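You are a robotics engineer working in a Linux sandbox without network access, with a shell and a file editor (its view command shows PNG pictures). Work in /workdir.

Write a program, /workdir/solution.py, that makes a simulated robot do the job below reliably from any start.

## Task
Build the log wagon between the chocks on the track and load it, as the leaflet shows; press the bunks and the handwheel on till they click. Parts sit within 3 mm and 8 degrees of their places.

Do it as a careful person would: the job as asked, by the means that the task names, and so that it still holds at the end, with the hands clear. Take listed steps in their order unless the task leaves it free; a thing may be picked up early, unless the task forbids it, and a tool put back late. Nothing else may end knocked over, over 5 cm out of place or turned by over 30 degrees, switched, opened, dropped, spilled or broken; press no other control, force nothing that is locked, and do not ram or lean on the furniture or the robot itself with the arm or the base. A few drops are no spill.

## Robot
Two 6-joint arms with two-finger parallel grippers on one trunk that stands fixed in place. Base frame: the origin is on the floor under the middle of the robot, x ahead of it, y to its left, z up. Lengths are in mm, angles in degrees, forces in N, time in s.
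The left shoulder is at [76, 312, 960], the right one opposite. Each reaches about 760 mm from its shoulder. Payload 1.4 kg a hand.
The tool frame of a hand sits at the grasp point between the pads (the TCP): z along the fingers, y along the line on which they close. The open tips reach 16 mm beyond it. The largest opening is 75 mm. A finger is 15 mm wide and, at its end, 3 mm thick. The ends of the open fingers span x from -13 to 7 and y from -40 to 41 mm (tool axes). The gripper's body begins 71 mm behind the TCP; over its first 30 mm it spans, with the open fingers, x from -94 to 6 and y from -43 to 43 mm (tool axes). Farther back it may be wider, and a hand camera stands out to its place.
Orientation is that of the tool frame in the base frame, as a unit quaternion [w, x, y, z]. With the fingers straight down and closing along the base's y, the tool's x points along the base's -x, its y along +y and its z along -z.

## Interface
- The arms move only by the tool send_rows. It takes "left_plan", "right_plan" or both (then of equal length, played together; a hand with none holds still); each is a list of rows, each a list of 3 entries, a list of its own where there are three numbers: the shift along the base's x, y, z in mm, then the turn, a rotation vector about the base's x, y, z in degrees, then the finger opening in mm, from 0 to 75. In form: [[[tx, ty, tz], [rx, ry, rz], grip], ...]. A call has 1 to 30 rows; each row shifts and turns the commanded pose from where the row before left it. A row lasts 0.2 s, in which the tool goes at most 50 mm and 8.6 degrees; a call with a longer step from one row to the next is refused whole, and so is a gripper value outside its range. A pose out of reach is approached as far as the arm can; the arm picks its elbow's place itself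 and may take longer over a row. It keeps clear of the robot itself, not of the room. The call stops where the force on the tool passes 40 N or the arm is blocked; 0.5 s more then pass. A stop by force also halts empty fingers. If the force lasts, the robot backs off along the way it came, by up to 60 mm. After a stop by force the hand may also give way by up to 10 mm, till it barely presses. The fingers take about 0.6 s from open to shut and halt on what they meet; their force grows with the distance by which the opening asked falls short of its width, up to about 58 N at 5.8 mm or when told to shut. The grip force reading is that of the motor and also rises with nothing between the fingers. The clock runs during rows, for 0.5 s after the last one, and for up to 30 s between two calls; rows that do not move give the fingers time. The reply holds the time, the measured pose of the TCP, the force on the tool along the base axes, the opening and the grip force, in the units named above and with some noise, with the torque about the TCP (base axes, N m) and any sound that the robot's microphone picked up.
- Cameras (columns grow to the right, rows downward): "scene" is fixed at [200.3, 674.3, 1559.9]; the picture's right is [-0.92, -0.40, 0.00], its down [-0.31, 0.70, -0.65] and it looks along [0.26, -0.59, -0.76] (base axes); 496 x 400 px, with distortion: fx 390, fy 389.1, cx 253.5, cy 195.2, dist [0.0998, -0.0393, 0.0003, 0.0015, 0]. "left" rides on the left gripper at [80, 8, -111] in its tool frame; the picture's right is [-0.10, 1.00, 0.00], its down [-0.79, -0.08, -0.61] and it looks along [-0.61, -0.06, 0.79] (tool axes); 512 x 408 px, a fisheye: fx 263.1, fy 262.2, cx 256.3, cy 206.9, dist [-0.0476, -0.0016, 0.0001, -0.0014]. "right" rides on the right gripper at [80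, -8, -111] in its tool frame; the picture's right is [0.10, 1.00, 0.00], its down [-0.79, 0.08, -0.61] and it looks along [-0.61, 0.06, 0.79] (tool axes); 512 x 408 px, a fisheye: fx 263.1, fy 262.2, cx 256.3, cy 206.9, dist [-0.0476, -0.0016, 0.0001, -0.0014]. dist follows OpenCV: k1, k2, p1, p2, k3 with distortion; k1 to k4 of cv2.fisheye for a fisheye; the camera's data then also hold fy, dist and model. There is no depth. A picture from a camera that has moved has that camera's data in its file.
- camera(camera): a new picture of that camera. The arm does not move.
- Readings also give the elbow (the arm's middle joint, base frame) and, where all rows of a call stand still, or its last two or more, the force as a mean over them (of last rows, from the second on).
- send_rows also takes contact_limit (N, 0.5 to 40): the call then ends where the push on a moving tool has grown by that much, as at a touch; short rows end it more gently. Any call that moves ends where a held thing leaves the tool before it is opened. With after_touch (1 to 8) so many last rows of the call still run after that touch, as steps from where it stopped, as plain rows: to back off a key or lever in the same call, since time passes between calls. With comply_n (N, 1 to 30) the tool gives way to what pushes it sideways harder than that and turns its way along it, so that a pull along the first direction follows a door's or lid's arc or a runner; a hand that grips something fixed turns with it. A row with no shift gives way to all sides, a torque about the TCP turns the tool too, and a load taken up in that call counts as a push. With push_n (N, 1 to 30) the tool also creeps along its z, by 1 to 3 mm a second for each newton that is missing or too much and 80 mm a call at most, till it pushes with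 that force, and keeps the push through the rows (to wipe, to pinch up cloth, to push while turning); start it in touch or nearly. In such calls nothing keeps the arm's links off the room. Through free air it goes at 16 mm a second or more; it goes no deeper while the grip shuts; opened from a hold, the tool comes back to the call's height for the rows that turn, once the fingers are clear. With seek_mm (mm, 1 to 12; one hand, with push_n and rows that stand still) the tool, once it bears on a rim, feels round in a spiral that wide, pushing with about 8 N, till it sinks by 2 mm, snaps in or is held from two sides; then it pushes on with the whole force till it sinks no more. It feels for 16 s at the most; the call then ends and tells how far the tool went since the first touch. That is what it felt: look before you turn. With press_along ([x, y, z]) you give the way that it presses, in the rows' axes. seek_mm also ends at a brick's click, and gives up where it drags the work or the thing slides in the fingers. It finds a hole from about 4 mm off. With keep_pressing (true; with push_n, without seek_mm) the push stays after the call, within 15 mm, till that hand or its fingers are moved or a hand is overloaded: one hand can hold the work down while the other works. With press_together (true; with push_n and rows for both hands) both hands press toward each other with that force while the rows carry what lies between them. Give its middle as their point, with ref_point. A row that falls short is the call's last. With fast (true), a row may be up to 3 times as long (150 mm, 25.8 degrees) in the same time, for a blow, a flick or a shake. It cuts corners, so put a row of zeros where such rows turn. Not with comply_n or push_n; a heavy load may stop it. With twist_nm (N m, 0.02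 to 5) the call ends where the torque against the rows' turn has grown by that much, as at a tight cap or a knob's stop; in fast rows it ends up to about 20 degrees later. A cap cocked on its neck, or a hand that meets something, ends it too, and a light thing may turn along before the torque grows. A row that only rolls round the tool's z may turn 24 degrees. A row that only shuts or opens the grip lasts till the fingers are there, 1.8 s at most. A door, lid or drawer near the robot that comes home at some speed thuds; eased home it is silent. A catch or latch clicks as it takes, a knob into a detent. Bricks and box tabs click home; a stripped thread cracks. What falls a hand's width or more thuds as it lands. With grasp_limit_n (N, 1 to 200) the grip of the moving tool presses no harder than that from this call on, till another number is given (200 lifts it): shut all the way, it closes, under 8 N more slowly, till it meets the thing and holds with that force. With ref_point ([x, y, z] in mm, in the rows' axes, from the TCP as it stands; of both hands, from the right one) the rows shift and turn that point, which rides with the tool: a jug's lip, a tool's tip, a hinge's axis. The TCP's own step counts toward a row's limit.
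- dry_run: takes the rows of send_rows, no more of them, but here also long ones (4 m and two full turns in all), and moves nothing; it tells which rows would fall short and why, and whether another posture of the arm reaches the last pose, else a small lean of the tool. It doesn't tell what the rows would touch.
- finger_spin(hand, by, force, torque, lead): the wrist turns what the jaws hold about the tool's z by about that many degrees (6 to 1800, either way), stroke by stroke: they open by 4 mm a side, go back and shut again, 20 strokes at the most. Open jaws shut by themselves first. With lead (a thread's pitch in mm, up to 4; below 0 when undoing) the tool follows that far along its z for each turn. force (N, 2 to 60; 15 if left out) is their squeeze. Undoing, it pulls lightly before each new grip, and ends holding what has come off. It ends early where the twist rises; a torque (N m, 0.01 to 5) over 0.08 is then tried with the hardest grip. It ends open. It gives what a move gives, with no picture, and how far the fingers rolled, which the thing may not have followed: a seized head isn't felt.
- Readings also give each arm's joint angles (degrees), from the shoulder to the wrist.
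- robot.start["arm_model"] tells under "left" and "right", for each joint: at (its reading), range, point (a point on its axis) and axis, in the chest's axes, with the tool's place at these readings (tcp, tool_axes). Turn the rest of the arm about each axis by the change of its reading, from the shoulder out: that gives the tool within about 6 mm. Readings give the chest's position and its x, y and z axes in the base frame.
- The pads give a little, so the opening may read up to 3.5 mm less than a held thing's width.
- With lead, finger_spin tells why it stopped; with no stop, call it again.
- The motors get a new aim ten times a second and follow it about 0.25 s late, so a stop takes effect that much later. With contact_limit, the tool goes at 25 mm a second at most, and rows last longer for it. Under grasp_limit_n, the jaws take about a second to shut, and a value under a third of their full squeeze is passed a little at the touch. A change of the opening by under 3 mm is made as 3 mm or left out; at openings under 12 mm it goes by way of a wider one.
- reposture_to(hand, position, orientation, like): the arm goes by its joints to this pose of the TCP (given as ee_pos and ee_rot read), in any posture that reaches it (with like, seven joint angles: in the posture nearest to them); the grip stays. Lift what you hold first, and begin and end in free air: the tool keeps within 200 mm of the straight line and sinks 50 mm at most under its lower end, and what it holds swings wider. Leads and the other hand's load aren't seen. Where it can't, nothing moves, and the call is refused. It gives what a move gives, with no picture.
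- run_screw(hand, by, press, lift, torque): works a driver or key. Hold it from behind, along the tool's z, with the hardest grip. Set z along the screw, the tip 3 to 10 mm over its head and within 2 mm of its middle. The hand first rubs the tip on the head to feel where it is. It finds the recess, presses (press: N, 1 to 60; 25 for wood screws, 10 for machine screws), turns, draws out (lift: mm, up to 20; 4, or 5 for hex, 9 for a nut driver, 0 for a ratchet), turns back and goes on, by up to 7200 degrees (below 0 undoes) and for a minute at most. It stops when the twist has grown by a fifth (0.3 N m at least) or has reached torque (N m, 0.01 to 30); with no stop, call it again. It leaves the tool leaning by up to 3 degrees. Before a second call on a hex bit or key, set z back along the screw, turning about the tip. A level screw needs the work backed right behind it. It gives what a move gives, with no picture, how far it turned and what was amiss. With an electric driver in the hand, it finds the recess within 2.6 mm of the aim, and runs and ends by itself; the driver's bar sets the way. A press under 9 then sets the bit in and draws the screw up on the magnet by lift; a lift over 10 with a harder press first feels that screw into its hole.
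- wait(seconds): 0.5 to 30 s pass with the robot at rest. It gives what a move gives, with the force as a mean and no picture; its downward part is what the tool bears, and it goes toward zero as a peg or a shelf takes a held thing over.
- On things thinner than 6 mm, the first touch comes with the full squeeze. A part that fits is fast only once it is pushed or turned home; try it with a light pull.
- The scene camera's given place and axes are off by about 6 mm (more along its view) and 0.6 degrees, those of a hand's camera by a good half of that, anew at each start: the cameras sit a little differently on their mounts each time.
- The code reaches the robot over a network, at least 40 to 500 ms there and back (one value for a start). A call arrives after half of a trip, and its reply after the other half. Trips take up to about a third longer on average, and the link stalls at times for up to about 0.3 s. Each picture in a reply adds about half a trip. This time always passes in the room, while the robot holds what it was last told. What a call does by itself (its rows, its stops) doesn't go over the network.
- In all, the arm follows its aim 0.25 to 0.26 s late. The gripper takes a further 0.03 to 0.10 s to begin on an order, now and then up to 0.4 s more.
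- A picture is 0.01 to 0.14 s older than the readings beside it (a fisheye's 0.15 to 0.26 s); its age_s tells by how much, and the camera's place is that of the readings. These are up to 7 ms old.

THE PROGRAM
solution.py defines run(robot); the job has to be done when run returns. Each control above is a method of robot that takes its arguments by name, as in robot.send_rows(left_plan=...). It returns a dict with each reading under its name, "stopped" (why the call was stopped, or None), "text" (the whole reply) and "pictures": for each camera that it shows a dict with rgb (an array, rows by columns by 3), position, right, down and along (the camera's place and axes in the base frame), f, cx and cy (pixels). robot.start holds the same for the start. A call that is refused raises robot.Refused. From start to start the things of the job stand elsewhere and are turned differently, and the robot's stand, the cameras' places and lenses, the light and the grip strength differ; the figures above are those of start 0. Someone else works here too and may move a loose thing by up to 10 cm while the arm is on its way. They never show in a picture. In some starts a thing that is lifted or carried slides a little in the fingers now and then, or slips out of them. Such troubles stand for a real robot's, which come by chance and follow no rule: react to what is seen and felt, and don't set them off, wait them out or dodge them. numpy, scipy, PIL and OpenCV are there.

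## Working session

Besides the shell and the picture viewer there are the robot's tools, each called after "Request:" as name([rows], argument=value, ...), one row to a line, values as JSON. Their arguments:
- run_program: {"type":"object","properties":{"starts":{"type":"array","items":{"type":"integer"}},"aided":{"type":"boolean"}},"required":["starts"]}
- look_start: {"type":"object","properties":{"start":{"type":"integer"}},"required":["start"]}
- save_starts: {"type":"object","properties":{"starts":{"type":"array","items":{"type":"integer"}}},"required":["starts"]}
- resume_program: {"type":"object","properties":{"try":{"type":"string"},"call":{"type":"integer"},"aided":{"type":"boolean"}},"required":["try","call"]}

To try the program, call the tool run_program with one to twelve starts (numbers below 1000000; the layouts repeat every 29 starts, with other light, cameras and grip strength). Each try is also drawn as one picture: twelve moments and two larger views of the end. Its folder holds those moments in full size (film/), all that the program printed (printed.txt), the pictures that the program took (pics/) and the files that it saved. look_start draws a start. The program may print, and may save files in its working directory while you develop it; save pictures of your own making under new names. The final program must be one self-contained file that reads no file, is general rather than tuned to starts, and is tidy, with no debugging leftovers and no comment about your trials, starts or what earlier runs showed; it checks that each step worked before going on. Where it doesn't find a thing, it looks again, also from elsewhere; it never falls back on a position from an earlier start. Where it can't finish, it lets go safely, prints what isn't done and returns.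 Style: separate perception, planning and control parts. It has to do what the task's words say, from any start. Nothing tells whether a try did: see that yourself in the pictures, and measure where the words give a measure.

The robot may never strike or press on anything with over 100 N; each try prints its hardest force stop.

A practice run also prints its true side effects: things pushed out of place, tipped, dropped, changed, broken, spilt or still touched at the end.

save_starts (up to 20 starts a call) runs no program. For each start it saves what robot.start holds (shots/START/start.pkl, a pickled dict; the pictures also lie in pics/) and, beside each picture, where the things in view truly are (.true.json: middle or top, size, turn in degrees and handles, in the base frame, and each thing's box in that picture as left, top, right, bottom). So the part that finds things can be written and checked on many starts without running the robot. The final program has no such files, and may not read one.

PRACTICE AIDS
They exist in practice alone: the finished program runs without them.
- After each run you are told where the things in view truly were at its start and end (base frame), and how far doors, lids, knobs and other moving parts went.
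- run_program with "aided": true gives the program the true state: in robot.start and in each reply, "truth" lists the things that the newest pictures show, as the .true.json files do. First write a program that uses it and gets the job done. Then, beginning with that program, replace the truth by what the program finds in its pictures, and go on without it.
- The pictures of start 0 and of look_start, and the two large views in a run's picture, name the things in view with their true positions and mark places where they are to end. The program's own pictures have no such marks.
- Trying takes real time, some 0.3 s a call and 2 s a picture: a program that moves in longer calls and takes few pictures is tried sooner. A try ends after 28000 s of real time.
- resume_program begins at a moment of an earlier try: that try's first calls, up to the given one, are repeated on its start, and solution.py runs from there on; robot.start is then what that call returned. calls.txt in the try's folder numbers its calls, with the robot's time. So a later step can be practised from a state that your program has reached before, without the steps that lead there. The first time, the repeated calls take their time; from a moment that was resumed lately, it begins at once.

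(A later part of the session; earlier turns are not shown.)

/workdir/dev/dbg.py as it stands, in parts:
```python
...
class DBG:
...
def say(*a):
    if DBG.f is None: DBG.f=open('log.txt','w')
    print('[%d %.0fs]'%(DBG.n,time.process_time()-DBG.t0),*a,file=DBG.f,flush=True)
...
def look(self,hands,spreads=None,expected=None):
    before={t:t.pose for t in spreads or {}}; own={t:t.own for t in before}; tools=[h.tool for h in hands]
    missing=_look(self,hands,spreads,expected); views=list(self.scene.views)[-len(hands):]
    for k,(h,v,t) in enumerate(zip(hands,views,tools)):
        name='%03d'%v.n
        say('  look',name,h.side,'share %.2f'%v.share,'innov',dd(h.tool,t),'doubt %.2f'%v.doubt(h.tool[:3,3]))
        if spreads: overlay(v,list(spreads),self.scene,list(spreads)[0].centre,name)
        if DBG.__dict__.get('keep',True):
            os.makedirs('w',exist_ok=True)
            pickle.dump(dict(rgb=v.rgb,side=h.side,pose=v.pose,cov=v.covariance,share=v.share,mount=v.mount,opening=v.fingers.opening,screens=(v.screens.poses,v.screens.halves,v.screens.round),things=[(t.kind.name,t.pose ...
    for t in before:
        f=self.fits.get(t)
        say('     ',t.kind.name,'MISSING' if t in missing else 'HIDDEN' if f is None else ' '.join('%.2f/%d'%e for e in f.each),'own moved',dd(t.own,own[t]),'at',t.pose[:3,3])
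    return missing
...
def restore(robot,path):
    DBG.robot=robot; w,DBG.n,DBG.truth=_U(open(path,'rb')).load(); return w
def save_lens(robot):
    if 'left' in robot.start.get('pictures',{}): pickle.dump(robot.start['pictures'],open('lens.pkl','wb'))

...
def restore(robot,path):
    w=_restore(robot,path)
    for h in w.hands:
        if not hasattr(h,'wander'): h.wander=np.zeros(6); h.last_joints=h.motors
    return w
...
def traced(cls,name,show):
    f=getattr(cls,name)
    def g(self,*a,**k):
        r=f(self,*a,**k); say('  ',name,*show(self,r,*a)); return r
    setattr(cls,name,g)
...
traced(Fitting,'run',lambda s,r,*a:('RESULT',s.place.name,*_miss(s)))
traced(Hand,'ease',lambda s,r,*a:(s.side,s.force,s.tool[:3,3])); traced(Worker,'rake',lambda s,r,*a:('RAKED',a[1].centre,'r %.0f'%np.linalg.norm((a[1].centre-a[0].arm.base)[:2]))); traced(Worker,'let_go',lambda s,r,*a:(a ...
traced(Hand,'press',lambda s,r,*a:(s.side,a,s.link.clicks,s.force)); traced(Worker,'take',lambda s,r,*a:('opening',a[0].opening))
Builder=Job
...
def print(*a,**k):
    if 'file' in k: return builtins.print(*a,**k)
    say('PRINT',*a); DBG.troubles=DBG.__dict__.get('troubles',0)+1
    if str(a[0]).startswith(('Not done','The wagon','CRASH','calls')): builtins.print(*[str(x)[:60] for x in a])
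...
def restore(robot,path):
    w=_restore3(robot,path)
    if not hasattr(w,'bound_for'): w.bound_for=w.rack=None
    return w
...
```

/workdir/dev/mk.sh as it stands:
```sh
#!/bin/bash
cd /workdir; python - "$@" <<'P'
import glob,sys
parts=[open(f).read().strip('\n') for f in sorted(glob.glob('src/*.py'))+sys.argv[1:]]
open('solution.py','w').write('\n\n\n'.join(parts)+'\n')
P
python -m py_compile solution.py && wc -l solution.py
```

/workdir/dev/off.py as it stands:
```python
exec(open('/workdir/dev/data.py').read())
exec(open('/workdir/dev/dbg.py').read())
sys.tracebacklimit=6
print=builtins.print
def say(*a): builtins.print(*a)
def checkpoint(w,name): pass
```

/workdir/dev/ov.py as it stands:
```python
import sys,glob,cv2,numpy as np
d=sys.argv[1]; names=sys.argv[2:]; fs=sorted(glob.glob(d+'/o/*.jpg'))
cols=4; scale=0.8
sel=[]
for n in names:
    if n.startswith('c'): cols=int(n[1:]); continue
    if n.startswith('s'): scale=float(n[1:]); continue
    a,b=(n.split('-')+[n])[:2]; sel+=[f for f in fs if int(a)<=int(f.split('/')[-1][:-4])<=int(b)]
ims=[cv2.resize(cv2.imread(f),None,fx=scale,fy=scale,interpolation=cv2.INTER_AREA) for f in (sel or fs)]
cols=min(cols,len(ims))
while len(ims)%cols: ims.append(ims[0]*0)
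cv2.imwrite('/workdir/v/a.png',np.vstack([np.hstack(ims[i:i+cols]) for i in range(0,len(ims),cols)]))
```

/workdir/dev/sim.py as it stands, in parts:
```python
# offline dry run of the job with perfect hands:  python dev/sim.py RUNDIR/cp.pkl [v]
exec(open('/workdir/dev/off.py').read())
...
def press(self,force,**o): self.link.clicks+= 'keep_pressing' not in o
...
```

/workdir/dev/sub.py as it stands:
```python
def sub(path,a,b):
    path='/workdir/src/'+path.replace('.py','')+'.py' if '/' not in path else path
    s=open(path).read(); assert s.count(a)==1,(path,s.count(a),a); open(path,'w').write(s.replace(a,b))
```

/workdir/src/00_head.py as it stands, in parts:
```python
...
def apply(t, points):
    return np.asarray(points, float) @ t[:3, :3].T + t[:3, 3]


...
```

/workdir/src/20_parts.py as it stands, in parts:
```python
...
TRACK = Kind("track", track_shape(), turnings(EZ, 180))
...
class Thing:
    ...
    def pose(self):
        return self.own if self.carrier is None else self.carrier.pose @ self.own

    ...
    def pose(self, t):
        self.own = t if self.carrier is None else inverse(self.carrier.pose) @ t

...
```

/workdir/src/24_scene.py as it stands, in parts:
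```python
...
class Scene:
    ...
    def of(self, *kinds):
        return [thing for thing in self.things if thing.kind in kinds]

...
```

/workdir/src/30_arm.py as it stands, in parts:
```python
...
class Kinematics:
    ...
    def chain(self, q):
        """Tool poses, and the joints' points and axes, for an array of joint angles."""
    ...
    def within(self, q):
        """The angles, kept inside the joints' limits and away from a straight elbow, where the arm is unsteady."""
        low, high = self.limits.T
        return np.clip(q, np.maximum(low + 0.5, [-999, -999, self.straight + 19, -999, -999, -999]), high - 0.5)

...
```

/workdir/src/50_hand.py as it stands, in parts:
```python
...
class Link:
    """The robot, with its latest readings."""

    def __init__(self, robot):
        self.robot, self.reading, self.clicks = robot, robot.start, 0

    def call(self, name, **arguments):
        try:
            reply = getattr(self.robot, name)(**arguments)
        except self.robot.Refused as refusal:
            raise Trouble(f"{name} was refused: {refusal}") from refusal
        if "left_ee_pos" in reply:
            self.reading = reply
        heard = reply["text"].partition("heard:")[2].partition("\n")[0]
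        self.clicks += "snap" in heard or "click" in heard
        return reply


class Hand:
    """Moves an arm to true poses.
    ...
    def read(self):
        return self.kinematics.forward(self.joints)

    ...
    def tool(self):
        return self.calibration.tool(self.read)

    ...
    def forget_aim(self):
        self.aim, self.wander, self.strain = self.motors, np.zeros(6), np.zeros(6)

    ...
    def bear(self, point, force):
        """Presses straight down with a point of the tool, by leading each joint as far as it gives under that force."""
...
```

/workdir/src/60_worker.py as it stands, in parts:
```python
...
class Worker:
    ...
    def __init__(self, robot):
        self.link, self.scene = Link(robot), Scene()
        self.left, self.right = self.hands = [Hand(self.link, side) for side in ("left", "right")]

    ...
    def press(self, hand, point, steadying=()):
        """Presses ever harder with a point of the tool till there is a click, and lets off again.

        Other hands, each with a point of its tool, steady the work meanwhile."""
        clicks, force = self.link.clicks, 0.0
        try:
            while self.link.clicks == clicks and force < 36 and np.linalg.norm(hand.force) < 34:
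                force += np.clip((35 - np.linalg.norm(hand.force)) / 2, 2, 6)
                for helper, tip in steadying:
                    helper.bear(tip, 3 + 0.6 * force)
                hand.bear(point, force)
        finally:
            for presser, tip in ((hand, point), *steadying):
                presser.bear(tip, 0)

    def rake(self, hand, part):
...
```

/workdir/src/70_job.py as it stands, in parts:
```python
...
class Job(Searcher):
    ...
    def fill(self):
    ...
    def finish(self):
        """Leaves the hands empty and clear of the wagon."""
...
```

```bash
cd /workdir && python3 - <<'P'
s=open('dev/dbg.py').read()
s=s.replace("traced(Hand,'ease',lambda s,r,*a:(s.side,s.force,s.tool[:3,3])); ","traced(Hand,'feel_in',lambda s,r,*a:(s.side,s.force,s.tool[:3,3])); ")
s=s.replace("traced(Hand,'press',lambda s,r,*a:(s.side,a,s.link.clicks,s.force)); ","traced(Hand,'bear',lambda s,r,*a:(s.side,'%.0f'%a[1],'clicks',s.link.clicks,'F',s.force,'tip',apply(s.tool,a[0]),'strain',s.strain.round(1))); ")
s=s.replace("    for t in before:\n        f=self.fits.get(t)","    for t in self.scene.of(TRACK):\n        if t in self.fits and t not in before: say('      (track)',' '.join('%.2f/%d'%e for e in self.fits[t].each),'sup %.2f'%self.fits[t].support,t.pose[:3,3])\n    for t in before:\n        f=self.fits.get(t)")
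s=s.replace("if not hasattr(h,'wander')","h.strain=np.zeros(6)\n        if not hasattr(h,'wander')")
open('dev/dbg.py','w').write(s)
s=open('dev/sim.py').read()
print(s)
P
grep -E "checkpoint|PRINT|PLAN|search" runs/049_start24/log.txt | cut -c1-200 | tail -22; cat src/22_find.py
```

```text
# offline dry run of the job with perfect hands:  python dev/sim.py RUNDIR/cp.pkl [v]
exec(open('/workdir/dev/off.py').read())
VERB='v' in sys.argv[2:]
LINES=[]
def say(*a):
    s=' '.join(str(x) for x in a)
    if VERB or s.startswith(('PLAN','PRINT','!!')): builtins.print(s[:190],flush=True)
def print(*a): say('PRINT',*a)
def put(hand,q):
    t=hand.kinematics.forward(q); r=hand.link.reading
    r[hand.side+'_ee_pos']=t[:3,3]; x,y,z,w_=Rotation.from_matrix(t[:3,:3]).as_quat(); r[hand.side+'_ee_rot']=[w_,x,y,z]
    hand.last_joints=np.array(q); hand.aim=np.array(q); DBG.n+=1
def follow(self,path,learn=True):
    sp=self.kinematics.spare(np.array(path)).min()
    if sp<-5: say('!! spare %.1f'%sp,self.side)
    put(self,path[-1])
Hand.follow=follow
def glide(self,point,goal,pace=1,push=4):
    self.line(shifted(self.tool,goal-apply(self.tool,point))); return 0.
Hand.glide=glide
def press(self,force,**o): self.link.clicks+= 'keep_pressing' not in o
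Hand.press=press; Hand.ease=lambda s:None
def set_opening(self,opening,force=None):
    self.asked_opening=float(opening); self.link.reading[self.side+'_opening']=opening if opening else getattr(DBG,'width',0); DBG.width=0; return self.opening
Hand.set_opening=set_opening
_take=Worker.take
def take(self,hand,thing,hold,*a):
    hand.set_opening(hold.opening); so=hand.set_opening
    def s2(o,force=None):
        if o==0: DBG.width=hold.grip.width-1.5
        return so(o,force)
    hand.set_opening=s2
    try: return _take(self,hand,thing,hold,*a)
    finally: del hand.set_opening
Worker.take=take
Worker.look=lambda s,*a,**k: []
_face=Worker.face
def face(self,hand,*a,**k):
    r=_face(self,hand,*a,**k)
    if not r: say('!! no view for',hand.side)
    return r
Worker.face=face
_plan_path=plan_path
def plan_path(*a,**k):
    t0=time.process_time(); r=_plan_path(*a,**k)
    if time.process_time()-t0>4: say('!! slow path %.0fs'%(time.process_time()-t0),r is not None)
    return r
Job.work_on=_work_on
RNG=np.random.default_rng(int(os.environ.get('SEED',0)))
def look(self,hands,spreads=None,expected=None):
    for t,sp in (spreads or {}).items():
        if sp is PUSHED: t.pose=nudged(t.pose,np.r_[RNG.normal(size=2)*2,0,0,0,RNG.normal()*0.2])
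    return []
Worker.look=look
def search(self,kind,lost=None):
    if lost is None: raise SystemExit('LACKS '+kind.name)
    return lost.pose
Job.search=search
def load(path):
    w=restore(None,path)
    if not hasattr(w.scene,'wall'): w.scene.wall=w.scene.of(TRACK)[0].pose[1,3]-617; w.scene.headroom=0
    return w
if __name__=='__main__' and len(sys.argv)>1:
    w=load(sys.argv[1]); t0=time.process_time()
    if not w.places: w.places=wagon_places(w.scene.of(TRACK)[0])
    _t=Job.break_off; DBG.tr=0
    def bo(self):
        DBG.tr+=1
        if DBG.tr>3: raise SystemExit('GIVE UP')
        _t(self)
    Job.break_off=bo
    w.fill(); Job.break_off=_t; w.finish()
    builtins.print('DONE' if all(p.done for p in w.places) else 'NOT DONE','%.0fs'%(time.process_time()-t0))

[693 38s] PLAN handwheel [720.43 369.12 748.65] left cost 2.8 take [ 0.72  0.13 -0.68] 42 put [ 0.72 -0.25 -0.65] 34 stage None 0.8s
[788 62s] == checkpoint 0788 call 788
[818 64s] PRINT handwheel: the handwheel is not where it was
[826 69s]    search [604.36 148.96 774.2 ]
[840 71s]    search [578.56  50.49 839.36]
[840 71s] == checkpoint 0840 call 840
[870 73s] PRINT handwheel: the handwheel is not where it was
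[878 84s]    search [584.87 107.43 774.27]
[878 84s] == checkpoint 0878 call 878
[878 84s] PLAN frame [584.85 107.56 809.77] left cost 13.8 take [-0.05 -0.91 -0.42] 30 put [ 0.03 -0.91 -0.42] 22 stage None 0.2s
[882 84s] PRINT frame: the frame is not where it was
[889 89s]    search [584.94 107.18 774.35]
[889 89s] == checkpoint 0889 call 889
[889 90s] PLAN frame [584.88 107.26 809.85] right cost 12.9 take [ 0.06  0.86 -0.5 ] 30 put [ 0.    0.87 -0.5 ] 26 stage [427.76 140.79 742.  ] 0.5s
[914 95s] == checkpoint 0914 call 914
[914 96s] PLAN frame [426.17 140.14 776.57] left cost 8.5 take [ 0.   -0.77 -0.64] 30 put [ 0.05 -0.77 -0.64] 22 stage None 0.2s
[976 117s] == checkpoint 0976 call 976
[976 117s] PLAN frame [602.22 149.77 814.07] left cost 12.6 take [ 0.07 -0.78 -0.62] 30 put [ 0.06 -0.71 -0.71] 22 stage None 0.5s
[980 118s] PRINT frame: the frame is not where it was
[986 122s]    search [601.37 145.66 773.48]
[986 122s] == checkpoint 0986 call 986
    checkpoint(self,'%04d'%DBG.n); return _work_on(self,place)
# ======================================================================================================
# Perception: finding things
# ======================================================================================================

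# Colours beside the mat's, as (log red/green, log blue/green, log green): in the light, in shade, and their spread.
PAINTS = {"mat": ((0.0, 0.0, 0.2), (0.04, -0.03, -0.8), 0.06), "board": ((0.5, -0.09, 0.5), (0.55, -0.2, -0.6), 0.028),
          "oak": ((0.6, -0.22, 0.25), (0.68, -0.45, -0.8), 0.028), "bark": ((0.57, -0.01, -0.3), (0.65, -0.25, -1.4), 0.028),
          "red": ((0.98, 0.05, -0.5), (1.22, -0.33, -1.8), 0.09), "black": ((0.46, 0.11, -0.6), (0.55, -0.2, -1.6), 0.035),
          "brass": ((0.42, -0.33, -0.3), (0.64, -1.0, -0.2), 0.06), "steel": ((0.39, 0.16, 0.7), (0.42, 0.08, -0.45), 0.035)}


def paint_shares(view):
    """For each paint a picture of how likely each pixel is to show it (0 to 255)."""
    logs = np.log(view.tone + 3)
    logs -= np.median(logs[view.mat], 0) if view.mat.sum() > 500 else np.log([82, 116, 92], dtype=np.float32)
    colour = np.stack([logs[..., 0] - logs[..., 1], 0.6 * (logs[..., 2] - logs[..., 1]), 0.2 * logs[..., 1]])
    grain = (0.5 * view.noise / (view.tone[..., 1] + 3)) ** 2
    odds = {}
    for name, (lit, shaded, spread) in PAINTS.items():
        lit, shaded = np.float32([lit, shaded]) * np.float32([1, 0.6, 0.2])
        off, way = colour - lit[:, None, None], shaded - lit
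        off -= np.clip(np.tensordot(way / (way @ way), off, 1), 0, 1) * way[:, None, None]
        odds[name] = (1 + (off ** 2).sum(0) / (spread ** 2 + grain) / 6) ** -5
    total = sum(odds.values()) + 0.03
    odds["dark"] = odds["bark"] + odds["black"]
    return {name: (255 * value / total).astype(np.uint8) for name, value in odds.items()}


def open_sight(view):
    """A picture that is 255 where the camera sees past its own hand."""
    rays = view.lens.pixel_rays[2::4, 2::4]
    points = apply(view.pose, 400 * rays.reshape(-1, 3))
    free = view.shows(view.project(points)) & ~view.fingers_hide(points)
    free = cv2.erode(255 * free.reshape(rays.shape[:2]).astype(np.uint8), np.ones((2, 2), np.uint8))
    return cv2.resize(free, (view.lens.width, view.lens.height))


def evidence(views, points, paint):
    """How far the views agree that each point has the paint (0 to 1), and how many of them see it."""
    padded = np.resize(points, (len(points) // 500 + 1, 500, 3)).astype(np.float32)
    total, seen = np.zeros((2, *padded.shape[:2]), np.float32)
    for view in views:
        if view.paints is None:
            view.paints, view.sight = paint_shares(view), open_sight(view)
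        local = (padded - view.pose[:3, 3].astype(np.float32)) @ view.pose[:3, :3].astype(np.float32)
        pixels = view.lens.project(local)
        weight = sample(view.sight, pixels) / (255 + (local ** 2).sum(2) ** 2 / 1e8)
        total, seen = total + weight * sample(view.paints[paint], pixels) / 255, seen + weight
    return (total / (seen + 0.3)).ravel()[:len(points)], seen.ravel()[:len(points)]


def scattered(body, grain, low, high, count):
    """Points, spread evenly, whose distance from the body lies between low and high."""
    hull = sharp_edges(body, 10.0)[:, 0]
    axes = [np.arange(a - high, b + high, grain * 0.7) for a, b in zip(hull.min(0), hull.max(0))]
    points = np.stack(np.meshgrid(*axes), -1).reshape(-1, 3)
    distance = body.distance(points)
    return thinned(points[(distance > low) & (distance < high)], count)


def painted(body, paint, grain, count, halo=0.6):
    """Marks that tell a body of one paint: points within it that have the paint, and points round it that don't."""
    return [(scattered(body, grain, -99, -0.25 * grain, count), paint, 1.0),
            (scattered(body, grain, 1.5 * grain, 2.2 * grain, count), paint, -halo)]


def edging(half_x, half_y, z, count=40):
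    """Marks that tell a slab on the mat by its rim."""
    def rim(grown, height):
        x, y = half_x + grown, half_y + grown
        corners = np.array([(x, y, height), (-x, y, height), (-x, -y, height), (x, -y, height)])
        return np.concatenate([np.linspace(corners[k - 1], corners[k], count // 4, endpoint=False) for k in range(4)])

    return [(rim(9, 0), "mat", 0.6), (rim(-6, z), "mat", -0.6)]


def stances(tilts, step, sweep=360):
    """Turns of a thing that stands at each (axis, angle) of tilt and faces each way."""
    return [about(EZ, yaw) @ about(axis, angle) for axis, angle in tilts for yaw in range(0, sweep, step)]


def rolled(kind, axis, angles):
    return [pose(kind.centre) @ spun(axis, angle) @ pose(-kind.centre) for angle in angles]


Look = collections.namedtuple("Look", "grain marks stances likenesses play least paint")
LEVEL = [(EX, 0)]
RAILS = np.array([(x, 24 * side, 25) for x in np.linspace(-130, 130, 14) for side in SIDES])
RIM = circle(np.array([0, 0, 10.5]), 11.7, 6.0)[0]
LOOKS = {
    TRACK: Look(5, edging(140, 55, 10) + [(RAILS, "brass", 1.0)], stances(LEVEL, 3, 180), [np.eye(4)], 0.01, 0.35, 0.55),
    LEAFLET: Look(7, edging(97, 210, 1), [about(EZ, yaw) for yaw in range(-15, 16, 3)], [np.eye(4)], 0.5, 0.25, 0.0),
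    LOG_BOARD: Look(6, edging(110, 145, 8) + [(edging(98, 133, 8)[1][0], "board", 0.5)], stances(LEVEL, 3, 180),
                    [np.eye(4)], 0.01, 0.4, 0.44),
    FRAME_BOARD: Look(6, edging(90, 145, 8) + [(edging(86, 141, 8)[1][0], "board", 0.5)], stances(LEVEL, 3, 180),
                      turnings(EZ, 180), 0.01, 0.4, 0.46),
    FRAME: Look(4, painted(union(box(both_ways(100), y, (31, 42)) for y in ((-38, -30), (-7, 7), (30, 38))), "red", 4, 45)
                + [(np.array([(98 * s, y, 38) for s in SIDES for y in (-20, 20)]), "red", 0.3)]
                + [(np.array([(s * STAFF[0], s * STAFF[1], z) for z in (56, 62, 68)]), "dark", 0.3 * s) for s in SIDES],
                stances(LEVEL, 4, 180) + stances([(EY, 8), (EY, 16), (EX, 14)], 5), turnings(EZ, 180), 8, 0.5, 0.5),
    LOG: Look(4, painted(LOG.shape.body, "dark", 4, 30), stances(LEVEL, 6, 180) + stances([(EY, 12)], 8), [np.eye(4)], 8, 0.4, 0.2),
    STAKE: Look(2.5, painted(cylinder((0, 0, 10), (0, 0, 60), 3.6), "black", 2.5, 16),
                [np.eye(3)] + stances([(EY, 12)], 60) + stances([(EY, a) for a in (65, 78, 90, 102)], 9),
                [np.eye(4), *rolled(STAKE, EX, [180])], 10, 0.5, 0.2),
    COUPLER: Look(2.5, painted(COUPLER.shape.body, "black", 2.5, 20), stances(LEVEL + [(EX, 90)], 12, 180) + stances([(EY, 20)], 15),
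                  [flip @ roll for flip in turnings(EZ, 180) for roll in rolled(COUPLER, EX, (0, 90, 180, 270))], 15, 0.5, 0.15),
    HANDWHEEL: Look(2.5, [(np.r_[RIM, [(0, 0, 11), (0, 0, 8)]], "brass", 1.0), (RIM * [1.7, 1.7, 1], "brass", -1.0)],
                    [np.eye(3)] + stances([(EY, 35)], 45), [np.eye(4), pose((0, 0, 20.5), about(EX, 180))], 15, 0.4, 0.2),
    BUNK: Look(3, painted(BUNK.shape.body, "oak", 3, 26) + [(np.array([(0, 35 * s, 14) for s in SIDES]), "dark", 0.2)],
               stances(LEVEL, 8, 180) + stances([(EX, 10), (EX, 22)], 8),
               rolled(BUNK, EY, (0, 25, -25, 65, -65, 90, -90, 180)), 12, 0.55, 0.3),
    WHEELSET: Look(2.5, [(np.array([(0, y, 1) for y in (-35, -31, -16, -8, 0, 8, 16, 31, 35)]), "steel", 0.8),
                         (np.array([(x, 24.5 * s, 15 - abs(x) / 4) for s in SIDES for x in (-5, 0, 5)]), "steel", 0.4),
                         (np.array([(x, y, 1) for x in (-9, 9) for y in (-10, 0, 10)]), "steel", -0.8),
                         (np.array([(0, y, z) for y in (-44, 44) for z in (0, 9)] + [(0, 0, 12)]), "steel", -0.5)],
                   stances(LEVEL, 10, 180) + stances([(EX, a) for a in (12, 25)], 10)
                   + stances([(EX, a) for a in (45, 68, 85)], 18), [np.eye(4)], 12, 0.33, 0.38),
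}


def sunk(kind, t, others, depth):
    """Whether a thing would reach into other solids even if it were so much higher. A stake may stand in a hole."""
    raised = apply(t, kind.shape.skin) + (depth + kind.depth * (kind is STAKE)) * EZ
    return kind not in LANDMARKS and (others.distance(raised) < -2.5).mean() > 0.02


def likely_poses(kind, views, low, high, taken, count):
    """Poses at which the paints tell of such a thing, the likeliest first.

    Its origin is sought between low and high in x and y, its lowest point between them in z."""
    look = LOOKS[kind]
    marks = np.concatenate([points for points, _, _ in look.marks])
    margin = np.linalg.norm(marks, axis=1).max() + look.grain
    lifts = np.array([-(kind.shape.hull @ rot[2]).min() * (look.play >= 1) for rot in look.stances])
    heights = np.array([marks @ rot[2] + lift for rot, lift in zip(look.stances, lifts)])
    corner = np.r_[low[:2] - margin, low[2] + min(heights.min(), lifts.min()) - 2 * look.grain]
    top = np.r_[high[:2] + margin, high[2] + max(heights.max(), lifts.max()) + 2 * look.grain]
    x, y, z = (np.arange(a, b + look.grain, look.grain) for a, b in zip(corner, top))
    grid = np.stack(np.meshgrid(z, y, x, indexing="ij")[::-1], -1).reshape(-1, 3)
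    volumes = {(paint, False): evidence(views, grid, paint)[0] for paint in {paint for _, paint, _ in look.marks}}
    for paint, _ in list(volumes):
        volume = volumes[paint, True] = volumes[paint, False].copy()
        lit = np.nonzero(volume > 0.15)[0]
        for part in np.array_split(lit, len(lit) // 2000 + 1) if len(lit) else ():
            volume[part[taken.distance(grid[part]) < 1.5]] = 0
    layer, strides = len(x) * len(y), np.array([1, len(x), len(x) * len(y)])
    best, which, level = np.full(layer, -9.0, np.float32), np.zeros(layer, int), np.zeros(layer, int)
    for k, (rot, lift) in enumerate(zip(look.stances, lifts)):
        first, last = np.round((np.array([low[2], high[2]]) + lift - z[0]) / look.grain).astype(int)
        score = np.zeros((last + 1 - first) * layer, np.float32)
        for points, paint, weight in look.marks:
            starts = first * layer + np.round(points @ rot.T / look.grain).astype(int) @ strides
            total = np.zeros_like(score)
            for start in starts:
                total += volumes[paint, weight > 0][start:start + len(score)]
            score += np.float32(weight / len(points)) * total
        score = score.reshape(-1, layer) * (1.0 if rot[2, 2] > 0.999 else 0.85 + 0.1 * abs(rot[2, 2]))
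        better = score.max(0) > best
        best[better], which[better], level[better] = score.max(0)[better], k, first + score[:, better].argmax(0)
    best[~((grid[:layer, :2] >= low[:2]) & (grid[:layer, :2] <= high[:2])).all(1)] = -9
    found = []
    while len(found) < count and best.max() > max(0.06, 0.2 * found[0][0] if found else 0):
        cell = best.argmax()
        t, radius = pose(grid[cell + level[cell] * layer], look.stances[which[cell]]), 2 * look.grain
        distance = np.linalg.norm(grid[:layer, :2] - grid[cell, :2], axis=1)
        if not sunk(kind, t, taken, 1.6 * look.grain):
            found.append((best[cell], t))
            radius = max(3 * look.grain, 0.3 * margin)
            best[(distance < 70) & (best > 0)] *= 0.9
        best[distance < radius] = -9
    return [t for _, t in found]


def paint_score(kind, t, views):
    return sum(weight * evidence(views, apply(t, points), paint)[0].mean() for points, paint, weight in LOOKS[kind].marks)


def best_views(views, point, count=5):
    """The nearest and surest views that show a point."""
    point = np.array([point])
    showing = [view for view in views if view.shows(view.project(point))[0] and not view.fingers_hide(point)[0]]
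    return sorted(showing, key=lambda view: np.linalg.norm(view.pose[:3, 3] - point) + 250 * view.doubt(point[0]))[:count]


def slides(kind, t, shares):
    """The pose moved both ways along the thing's length, by these shares of it."""
    sizes = np.ptp(kind.shape.hull, axis=0)
    return [t @ pose(side * share * sizes * (sizes == sizes.max())) for share in shares for side in SIDES]


def nudges(kind, t, sizes):
    """The pose shifted, and turned about the thing's middle, both ways along each axis by these sizes (mm, degrees)."""
    middle = pose(apply(t, kind.centre))
    steps = np.diag(sizes * np.array([1, 1, 1, *[np.pi / 180] * 3]))[np.array(sizes) > 0.1]
    return [nudged(middle, side * step) @ inverse(middle) @ t for step in steps for side in SIDES]


def refine(kind, t, views, others):
    """The best fit of the kind's shape near a likely pose, or near one that looks alike, resting on something."""
    look, others = LOOKS[kind], others.near(t[:3, 3], 220)
    spread = [2 * look.grain] * 2 + [min(look.play, 2 * look.grain), look.play, look.play, 12]
    prior, loose = spread_prior(spread), kind not in LANDMARKS

    def merit(fit):
        skin = apply(fit.pose, kind.shape.skin)
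        afloat = abs(min(others.distance(skin).min(), skin[:, 2].min() - MAT_Z))
        upright = fit.pose[2, 2] * (kind in (BUNK, COUPLER, HANDWHEEL))
        return fit.support + 0.3 * paint_score(kind, fit.pose, views) + 0.02 * upright - 0.015 * np.clip(afloat - 1.5, 0, 8)

    def alike(first):
        return [first @ other for other in look.likenesses if kind is not STAKE or (first @ other)[2, 2] > -0.5]

    fit = best_fit(kind.shape, alike(t if loose else pose((*t[:2, 3], MAT_Z), t[:3, :3])), views, prior, others, merit)
    for _ in range(3):
        paint = paint_score(kind, fit.pose, views) - look.paint
        if fit.support < look.least - 0.2 and paint < 0.25 or paint < -0.15:
            break
        guesses = alike(fit.pose) + slides(kind, fit.pose, (0.05, 0.12) if loose else ())
        guesses += nudges(kind, fit.pose, spread * np.array([0.7, 0.7, 0.7, 1, 1, 1] if loose else [0.7, 0.7, 0, 0, 0, 0]))
        fit, before = max(best_fit(kind.shape, guesses, views, prior, others, merit), fit, key=merit), fit
        if merit(fit) < merit(before) + 0.02:
            break
    fit.merit = merit(fit)
    return fit


def apart(kind, poses, others):
    """Those of the poses at which a thing would lie neither in other solids nor in one at an earlier pose."""
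    kept = []
    for t in poses:
        if (others.distance(apply(t, LOOKS[kind].marks[0][0])) < 0).mean() < 0.2:
            kept.append(t)
            others = others + kind.shape.body.at(t)
    return kept


def find(kind, views, low, high, count, others, hints=(), margin=0.0):
    """Up to so many things of a kind between two corners, apart from the other things' solids.

    Gives their poses, and the spots where there seemed to be one though no fit bore it out."""
    look, rated, doubtful = LOOKS[kind], [], []
    for t in [*hints] or likely_poses(kind, views, np.array(low, float), np.array(high, float), others, 2 * count + 7):
        sure = [other for merit, other in rated if merit > look.least + 0.3]
        if len(apart(kind, sure, others)) >= count and len(rated) + len(doubtful) > count:
            break
        if any(gap(kind.nearest(t, other), other)[0] < 0.6 * kind.radius
               and (kind.shape.body.at(other).distance(apply(t, look.marks[0][0])) < 2).mean() > 0.3 for other in sure):
            continue
        near = best_views(views, apply(t, kind.centre))
        fit = refine(kind, t, near, others) if len(near) >= 2 else Fit(t)
        if sunk(kind, fit.pose, others, 2.0):
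            continue
        if fit.support > look.least + margin and paint_score(kind, fit.pose, near) > look.paint:
            rated.append((fit.merit, fit.pose))
        else:
            doubtful.append(apply(t, kind.centre))
    return apart(kind, [t for _, t in sorted(rated, key=lambda entry: -entry[0])], others)[:count], doubtful
```

```bash
cd /workdir && python3 - <<'P'
s=open('dev/sim.py').read()
s=s.replace("""def press(self,force,**o): self.link.clicks+= 'keep_pressing' not in o
Hand.press=press; Hand.ease=lambda s:None""","""def bear(self,point,force):
    if force:
        tool,points,axes=self.kinematics.chain(self.motors); q=self.motors-30*self.GIVE*np.cross(axes,apply(tool,point)-points)[:,2]/1000
        if np.abs(self.kinematics.within(q)-q).max()>1: say('!! strain clipped',self.side,(q-self.kinematics.within(q)).round())
        self.link.clicks+=1
Hand.bear=bear; Hand.feel_in=lambda s:None""")
open('dev/sim.py','w').write(s)
P
cat > dev/res.sh <<'E'
#!/bin/bash
# dev/res.sh RUN CALL [python statement instead of fill+finish]
cd /workdir; body="${3:-w.fill(); w.finish(); print('The wagon' if all(p.done for p in w.places) else 'Not done')}"
cat > /tmp/main.py <<P
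def run(robot):
    DBG.robot=robot; w=restore(robot,'../$1/cp_$(printf %04d $2).pkl'); w.link.reading=robot.start; save_lens(robot)
    try: $body
    except Exception: say(traceback.format_exc()); print('CRASH',traceback.format_exc()[-300:])
P
dev/mk.sh dev/dbg.py /tmp/main.py
E
chmod +x dev/res.sh; dev/res.sh 049_start24 788 "w.work_on(w.next_place())"
```

```text
3114 solution.py
```

Request:
resume_program(try="049_start24", call=788)

```text
start 24: the program ran to its end; ended at 1243 s after 33 calls; force stops 1, the hardest at 40 N; side effects: wa brake is still touched; picture: runs/052_start24/film.png
truly, at the start (base frame, mm): wheelset middle [417.0, -25.0, 764.0], turned -129.0 degrees; wheelset middle [447.0, -132.0, 768.0], turned -86.0 degrees; wagon frame middle [526.0, 453.0, 785.0], turned 0.0 degrees; knuckle coupler middle [557.0, 365.0, 756.0], turned -90.0 degrees; knuckle coupler middle [776.0, 391.0, 748.0], turned -51.0 degrees; stake middle [403.0, 366.0, 783.0], turned -90.0 degrees; stake middle [440.0, 365.0, 783.0], turned -90.0 degrees; stake middle [477.0, 365.0, 783.0], turned -90.0 degrees; stake middle [514.0, 365.0, 783.0], turned -90.0 degrees; log middle [644.0, -132.0, 765.0], turned -86.0 degrees; log middle [588.0, -136.0, 765.0], turned -86.0 degrees; log middle [532.0, -140.0, 765.0], turned -86.0 degrees; log bunk middle [451.0, -186.0, 757.0], turned -86.0 degrees; log bunk middle [454.0, -234.0, 757.0], turned -86.0 degrees; brake handwheel middle [702.0, 370.0, 748.0], turned -144.0 degrees; wheel and log board middle [530.0, -140.0, 748.0], turned -86.0 degrees
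truly, at the end (base frame, mm): wheelset middle [586.0, 202.0, 784.0], turned -90.0 degrees; wheelset middle [586.0, 98.0, 784.0], turned -90.0 degrees; wagon frame middle [587.0, 150.0, 811.0], turned -90.0 degrees; knuckle coupler middle [586.0, 276.0, 804.0], turned 90.0 degrees; knuckle coupler middle [587.0, 24.0, 802.0], turned -90.0 degrees; stake middle [403.0, 366.0, 783.0], turned -90.0 degrees; stake middle [440.0, 365.0, 783.0], turned -178.0 degrees; stake middle [477.0, 365.0, 783.0], turned -90.0 degrees; stake middle [514.0, 365.0, 783.0], turned -90.0 degrees; log middle [644.0, -132.0, 765.0], turned -86.0 degrees; log middle [588.0, -136.0, 765.0], turned -86.0 degrees; log middle [532.0, -140.0, 765.0], turned -86.0 degrees; log bunk middle [587.0, 98.0, 823.0], turned -90.0 degrees; log bunk middle [586.0, 202.0, 824.0], turned 90.0 degrees; brake handwheel middle [561.0, 51.0, 844.0], turned -139.0 degrees; chocked track middle [585.0, 150.0, 758.0], turned -90.0 degrees
CRASH     raise Trouble(f"the {self.side} arm was stopped: {reply[
```

```bash
cd /workdir && cut -c1-330 runs/052_start24/log.txt | tail -60
```

```text
[788 0s] == checkpoint 0788 call 788
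[792 1s]   look 792 right share 0.97 innov [ 1.02 -0.53  0.89  0.11  0.14  0.21] doubt 0.39
[792 1s]       (track) 0.62/288 sup 0.62 [604.27 150.05 740.8 ]
[792 1s]       handwheel 0.61/124 own moved [-0.19  1.05  0.16 -0.38  0.17 -0.  ] at [580.25  50.4  839.46]
[794 1s]   look 794 right share 0.97 innov [-0.21 -0.79 -0.41 -0.02  0.12 -0.18] doubt 0.30
[794 1s]       (track) 0.58/280 sup 0.58 [604.2  150.02 740.79]
[794 1s]       handwheel 0.62/95 own moved [ 0.06  0.22  0.04 -0.09  0.03  0.  ] at [580.39  50.33 839.5 ]
[798 1s]      glide right left -0.2 off [-0.58  0.56] F [-3.9 -2.8  1.4] 4 calls
[801 1s]   look 801 left share 0.98 innov [-0.2  -1.09  0.45 -0.3  -0.19 -0.3 ] doubt 0.29
[801 1s]       (track) 0.45/259 sup 0.45 [604.15 149.98 740.82]
[801 1s]       frame 0.71/322 own moved [-0.2   0.3  -0.02  0.25 -0.12 -0.01] at [603.87 149.6  774.6 ]
[803 2s]   look 803 left share 0.98 innov [ 0.45 -0.79  1.12 -0.26 -0.11  0.09] doubt 0.25
[803 2s]       (track) 0.48/233 sup 0.48 [604.06 149.97 740.83]
[803 2s]       frame 0.69/297 own moved [-0.   -0.   -0.19 -0.15 -0.09  0.01] at [603.78 149.59 774.43]
[811 2s]      glide left left 1.0 off [ 1.18 -2.  ] F [1.8 0.6 7.5] 8 calls
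[812 2s]    bear left 7 clicks 2 F [-5.1  0.8 11.4] tip [602.86 199.85 829.44] strain [ 0.   0.6  0.4  1.9  2.6 -0.2]
[813 2s]    bear right 6 clicks 2 F [-2.9 -1.7  6.7] tip [580.42  50.55 850.03] strain [ 0.   0.7  0.4  3.9  1.5 -0.6]
[814 2s]    bear left 10 clicks 2 F [-4.4  0.3 15.7] tip [602.44 200.69 828.43] strain [ 0.   1.   0.6  2.9  4.  -0.4]
[815 2s]    bear right 12 clicks 2 F [ 1.2  0.8 14.7] tip [578.99  48.8  845.91] strain [ 0.   1.3  0.9  7.6  3.  -1.3]
[816 2s]    bear left 14 clicks 2 F [-2.9  1.1 20.1] tip [601.53 201.39 826.01] strain [ 0.   1.3  0.8  3.9  5.4 -0.5]
[817 2s]    bear right 18 clicks 2 F [ 0.5  0.2 17. ] tip [577.39  46.83 842.17] strain [ 0.   2.   1.3 11.3  4.5 -1.9]
[818 2s]    bear left 17 clicks 2 F [-3.1  0.5 21.8] tip [600.34 201.48 825.23] strain [ 0.   1.7  1.   4.9  6.9 -0.6]
[819 2s]    >> send_rows {} stopped in row 4 (right hand): the force on the tool passed its limit at 40 N (the readings are from after the stop); the commanded pose is now the measured one right joints allow a turn about the tool's z of: [10.0, -70.0] / heard: snap / stops so far: 1, the hardest at 40 N / stopped in row 4 (right
[820 2s]    >> send_rows {} None right joints allow a turn about the tool's z of: [10.0, -70.0] / stops so far: 1, the hardest at 40 N
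[820 2s]    bear right 0 clicks 3 F [-1.7 -1.2  3.5] tip [583.93  50.71 850.16] strain [0. 0. 0. 0. 0. 0.]
[821 2s]    >> send_rows {} None left joints allow a turn about the tool's z of: [220.0, -10.0] / stops so far: 1, the hardest at 40 N
[821 2s]    bear left 0 clicks 3 F [-1.2  1.2 -0.4] tip [625.57 184.39 851.93] strain [0. 0. 0. 0. 0. 0.]
[821 2s] Traceback (most recent call last):
  File "solution.py", line 3113, in run
    try: w.work_on(w.next_place())
         ~~~~~~~~~^^^^^^^^^^^^^^^^
  File "solution.py", line 3079, in work_on
    checkpoint(self,'%04d'%DBG.n); return _work_on(self,place)
                                          ~~~~~~~~^^^^^^^^^^^^
  File "solution.py", line 2895, in work_on
    return Snapping(self, place).run()
           ~~~~~~~~~~~~~~~~~~~~~~~~~^^
  File "solution.py", line 3047, in g
    r=f(self,*a,**k); say('  ',name,*show(self,r,*a)); return r
  File "solution.py", line 2759, in run
    worker.press(hand, touches[0].tip, [(helper, touches[1].tip)])
    ~~~~~~~~~~~~^^^^^^^^^^^^^^^^^^^^^^^^^^^^^^^^^^^^^^^^^^^^^^^^^^
  File "solution.py", line 2440, in press
    hand.bear(point, force)
    ~~~~~~~~~^^^^^^^^^^^^^^
  File "solution.py", line 3047, in g
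    r=f(self,*a,**k); say('  ',name,*show(self,r,*a)); return r
  File "solution.py", line 2223, in bear
    self.move(self.rows(aims) + self.still(2))
    ~~~~~~~~~^^^^^^^^^^^^^^^^^^^^^^^^^^^^^^^^^
  File "solution.py", line 2138, in move
    raise Trouble(f"the {self.side} arm was stopped: {reply['stopped'] or 'out of reach'}")
<run_path>.Trouble: the right arm was stopped: stopped in row 4 (right hand): the force on the tool passed its limit at 40 N (the readings are from after the stop); the commanded pose is now the measured one

[821 2s] PRINT CRASH     raise Trouble(f"the {self.side} arm was stopped: {reply['stopped'] or 'out of reach'}")
<run_path>.Trouble: the right arm was stopped: stopped in row 4 (right hand): the force on the tool passed its limit at 40 N (the readings are from after the stop); the commanded pose is now the measured one
```

```bash
cd /workdir && cat > /tmp/e1.py <<'P'
exec(open('/workdir/dev/sub.py').read())
sub('50_hand','''        self.robot, self.reading, self.clicks = robot, robot.start, 0
''','''        self.robot, self.reading, self.clicks, self.hands = robot, robot.start, 0, []
''')
sub('50_hand','''            self.reading = reply
''','''            self.reading = reply
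        for hand in self.hands if reply.get("stopped") else ():
            hand.forget_aim()
''')
sub('50_hand','''    """The robot, with its latest readings."""''','''    """The robot, with its latest readings. A stop sets the aims of both hands to where they are."""''')
sub('60_worker','''        self.left, self.right = self.hands = [Hand(self.link, side) for side in ("left", "right")]''','''        self.left, self.right = self.hands = self.link.hands = [Hand(self.link, side) for side in ("left", "right")]''')
sub('60_worker','''        Other hands, each with a point of its tool, steady the work meanwhile."""
        clicks, force = self.link.clicks, 0.0
        try:
''','''        Other hands, each with a point of its tool, steady the work meanwhile. The jolt of the click may stop the arm."""
        clicks, force = self.link.clicks, 0.0
        with contextlib.suppress(Trouble):
''')
sub('60_worker','''        finally:
            for presser, tip in ((hand, point), *steadying):
                presser.bear(tip, 0)
''','''        for presser, tip in ((hand, point), *steadying):
            presser.bear(tip, 0)
''')
P
python3 /tmp/e1.py; sed -i "s/    if not hasattr(w,'bound_for'): w.bound_for=w.rack=None/    if not hasattr(w,'bound_for'): w.bound_for=w.rack=None\n    w.link.hands=w.hands/" dev/dbg.py;  dev/res.sh 049_start24 788 "w.work_on(w.next_place())"
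```

```text
3116 solution.py
```

Request:
resume_program(try="049_start24", call=788)

```text
start 24: the program ran to its end; ended at 1258 s after 43 calls; force stops 0; side effects: none; picture: runs/053_start24/film.png
truly, at the start (base frame, mm): wheelset middle [417.0, -25.0, 764.0], turned -129.0 degrees; wheelset middle [447.0, -132.0, 768.0], turned -86.0 degrees; wagon frame middle [526.0, 453.0, 785.0], turned 0.0 degrees; knuckle coupler middle [557.0, 365.0, 756.0], turned -90.0 degrees; knuckle coupler middle [776.0, 391.0, 748.0], turned -51.0 degrees; stake middle [403.0, 366.0, 783.0], turned -90.0 degrees; stake middle [440.0, 365.0, 783.0], turned -90.0 degrees; stake middle [477.0, 365.0, 783.0], turned -90.0 degrees; stake middle [514.0, 365.0, 783.0], turned -90.0 degrees; log middle [644.0, -132.0, 765.0], turned -86.0 degrees; log middle [588.0, -136.0, 765.0], turned -86.0 degrees; log middle [532.0, -140.0, 765.0], turned -86.0 degrees; log bunk middle [451.0, -186.0, 757.0], turned -86.0 degrees; log bunk middle [454.0, -234.0, 757.0], turned -86.0 degrees; brake handwheel middle [702.0, 370.0, 748.0], turned -144.0 degrees; wheel and log board middle [530.0, -140.0, 748.0], turned -86.0 degrees
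truly, at the end (base frame, mm): wheelset middle [586.0, 202.0, 784.0], turned -90.0 degrees; wheelset middle [586.0, 98.0, 784.0], turned -90.0 degrees; wagon frame middle [587.0, 149.0, 810.0], turned -90.0 degrees; knuckle coupler middle [587.0, 275.0, 803.0], turned 90.0 degrees; knuckle coupler middle [586.0, 24.0, 803.0], turned -90.0 degrees; stake middle [403.0, 366.0, 783.0], turned -90.0 degrees; stake middle [440.0, 365.0, 783.0], turned -178.0 degrees; stake middle [477.0, 365.0, 783.0], turned -90.0 degrees; stake middle [514.0, 365.0, 783.0], turned -90.0 degrees; log middle [644.0, -132.0, 765.0], turned -86.0 degrees; log middle [588.0, -136.0, 765.0], turned -86.0 degrees; log middle [532.0, -140.0, 765.0], turned -86.0 degrees; log bunk middle [586.0, 97.0, 823.0], turned -90.0 degrees; log bunk middle [587.0, 201.0, 823.0], turned 90.0 degrees; brake handwheel middle [560.0, 51.0, 845.0], turned -138.0 degrees; chocked track middle [585.0, 150.0, 758.0], turned -90.0 degrees
CRASH place).run()
           ~~~~~~~~~~~~~~~~~~~~~~~~~^^
  File "
```

```bash
cd /workdir && cut -c1-530 runs/053_start24/log.txt | tail -22
```

```text
    try: w.work_on(w.next_place())
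         ~~~~~~~~~^^^^^^^^^^^^^^^^
  File "solution.py", line 3080, in work_on
    checkpoint(self,'%04d'%DBG.n); return _work_on(self,place)
                                          ~~~~~~~~^^^^^^^^^^^^
  File "solution.py", line 2896, in work_on
    return Snapping(self, place).run()
           ~~~~~~~~~~~~~~~~~~~~~~~~~^^
  File "solution.py", line 3048, in g
    r=f(self,*a,**k); say('  ',name,*show(self,r,*a)); return r
  File "solution.py", line 2768, in run
    raise Trouble(f"the {self.place.name} did not click")
<run_path>.Trouble: the handwheel did not click

[831 3s] PRINT CRASH place).run()
           ~~~~~~~~~~~~~~~~~~~~~~~~~^^
  File "solution.py", line 3048, in g
    r=f(self,*a,**k); say('  ',name,*show(self,r,*a)); return r
  File "solution.py", line 2768, in run
    raise Trouble(f"the {self.place.name} did not click")
<run_path>.Trouble: the handwheel did not click
```

```bash
cd /workdir && cut -c1-330 runs/053_start24/log.txt | sed -n 15,50p
```

```text
[811 2s]      glide left left -0.1 off [ 0.65 -1.92] F [1.3 2.6 6.9] 7 calls
[812 2s]    bear left 7 clicks 2 F [-5.4  1.5 11.8] tip [602.69 199.91 828.81] strain [ 0.   0.6  0.4  1.9  2.6 -0.2]
[813 2s]    bear right 6 clicks 2 F [-1.8 -1.6  6.6] tip [580.6   49.83 849.63] strain [ 0.   0.7  0.4  3.9  1.5 -0.6]
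[814 2s]    bear left 10 clicks 2 F [-3.3  0.7 14.8] tip [602.21 200.27 826.61] strain [ 0.   1.   0.6  2.9  3.9 -0.4]
[815 2s]    bear right 12 clicks 2 F [ 1.3  0.5 14.7] tip [578.69  48.19 844.95] strain [ 0.   1.3  0.9  7.6  2.9 -1.3]
[816 2s]    bear left 14 clicks 2 F [-1.5  1.2 19.8] tip [601.32 200.52 825.29] strain [ 0.   1.3  0.8  3.9  5.3 -0.5]
[817 2s]    bear right 18 clicks 2 F [-0.2  0.9 17.5] tip [577.27  46.42 841.39] strain [ 0.   2.   1.3 11.4  4.4 -1.9]
[818 2s]    bear left 17 clicks 2 F [-3.3  1.2 23.2] tip [600.65 200.75 824.38] strain [ 0.   1.7  1.   4.9  6.7 -0.6]
[819 2s]    bear right 24 clicks 2 F [ 1.9  2.6 23.6] tip [576.21  44.98 838.42] strain [ 0.   2.7  1.7 14.8  5.8 -2.4]
[820 2s]    bear left 21 clicks 2 F [-1.7  1.  24.7] tip [600.22 201.1  822.99] strain [ 0.   2.   1.2  5.7  8.  -0.7]
[821 2s]    bear right 30 clicks 2 F [-1.   1.3 23.7] tip [575.78  41.59 831.61] strain [ 0.   3.3  2.1 18.1  7.  -2.9]
[822 2s]    bear left 24 clicks 2 F [-1.2  0.  25.4] tip [599.17 202.55 819.41] strain [ 0.   2.3  1.4  6.4  9.2 -0.8]
[823 2s]    bear right 35 clicks 2 F [-2.7 -0.2 29.3] tip [575.04  40.42 829.1 ] strain [ 0.   3.9  2.5 20.8  8.1 -3.4]
[824 2s]    bear left 26 clicks 2 F [-0.2 -0.6 26. ] tip [598.96 203.29 817.45] strain [ 0.   2.5  1.4  6.7  9.7 -0.8]
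[825 2s]    bear right 38 clicks 2 F [-1.4  0.3 32.1] tip [574.22  40.34 828.66] strain [ 0.   4.2  2.6 22.3  8.6 -3.6]
[826 2s]    bear right 0 clicks 2 F [-4.8 -2.7 -0.2] tip [583.2   49.7  851.21] strain [0. 0. 0. 0. 0. 0.]
[827 2s]    bear left 0 clicks 2 F [1.3 0.4 7.2] tip [605.22 200.43 829.51] strain [0. 0. 0. 0. 0. 0.]
[831 3s]   look 830 right share 0.97 innov [-0.62  1.43 -0.62  0.23  0.17  0.16] doubt 0.31
[831 3s]   look 831 left share 0.98 innov [ 0.15  1.92 -0.5   0.13  0.07  0.14] doubt 0.25
[831 3s]       (track) 0.66/280 0.49/276 sup 0.58 [604.02 149.83 740.84]
[831 3s]       handwheel 0.68/132 0.00/0 own moved [-0.94 -1.02 -0.53 -2.48  1.39  0.01] at [578.36  50.79 838.8 ]
[831 3s]       frame 0.86/394 0.65/334 own moved [ 0.72  1.27  0.13 -0.51  0.34 -1.53] at [605.03 148.83 774.66]
[831 3s] Traceback (most recent call last):
  File "solution.py", line 3115, in run
    try: w.work_on(w.next_place())
         ~~~~~~~~~^^^^^^^^^^^^^^^^
  File "solution.py", line 3080, in work_on
    checkpoint(self,'%04d'%DBG.n); return _work_on(self,place)
                                          ~~~~~~~~^^^^^^^^^^^^
  File "solution.py", line 2896, in work_on
    return Snapping(self, place).run()
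           ~~~~~~~~~~~~~~~~~~~~~~~~~^^
  File "solution.py", line 3048, in g
    r=f(self,*a,**k); say('  ',name,*show(self,r,*a)); return r
  File "solution.py", line 2768, in run
    raise Trouble(f"the {self.place.name} did not click")
```

```bash
cd /workdir && ls runs/053_start24 runs/053_start24/film; cat runs/053_start24/calls.txt | tail -24 | cut -c1-260; rm -f v/a.png; python3 dev/ov.py runs/053_start24 790-831 s1 c3
```

```text
runs/053_start24:
calls.txt
cp_0788.pkl
film
film.png
log.txt
o
pics
printed.txt
solution.py
w

runs/053_start24/film:
00_1191s.png
01_1191s.png
02_1191s.png
03_1254s.png
04_1254s.png
05_1254s.png
06_1254s.png
07_1254s.png
08_1254s.png
09_1258s.png
10_1258s.png
11_1258s.png
808 1224.5 s send_rows
809 1225.5 s send_rows
810 1226.5 s send_rows
811 1227.5 s send_rows
812 1229.1 s send_rows
813 1230.7 s send_rows
814 1232.1 s send_rows
815 1233.7 s send_rows
816 1235.1 s send_rows
817 1236.7 s send_rows
818 1238.1 s send_rows
819 1239.7 s send_rows
820 1241.2 s send_rows
821 1242.8 s send_rows
822 1244.2 s send_rows
823 1245.8 s send_rows
824 1247.2 s send_rows
825 1248.6 s send_rows
826 1252.2 s send_rows
827 1254.4 s send_rows
828 1256.2 s send_rows
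829 1258.0 s send_rows
830 1258.1 s camera
831 1258.3 s camera
```

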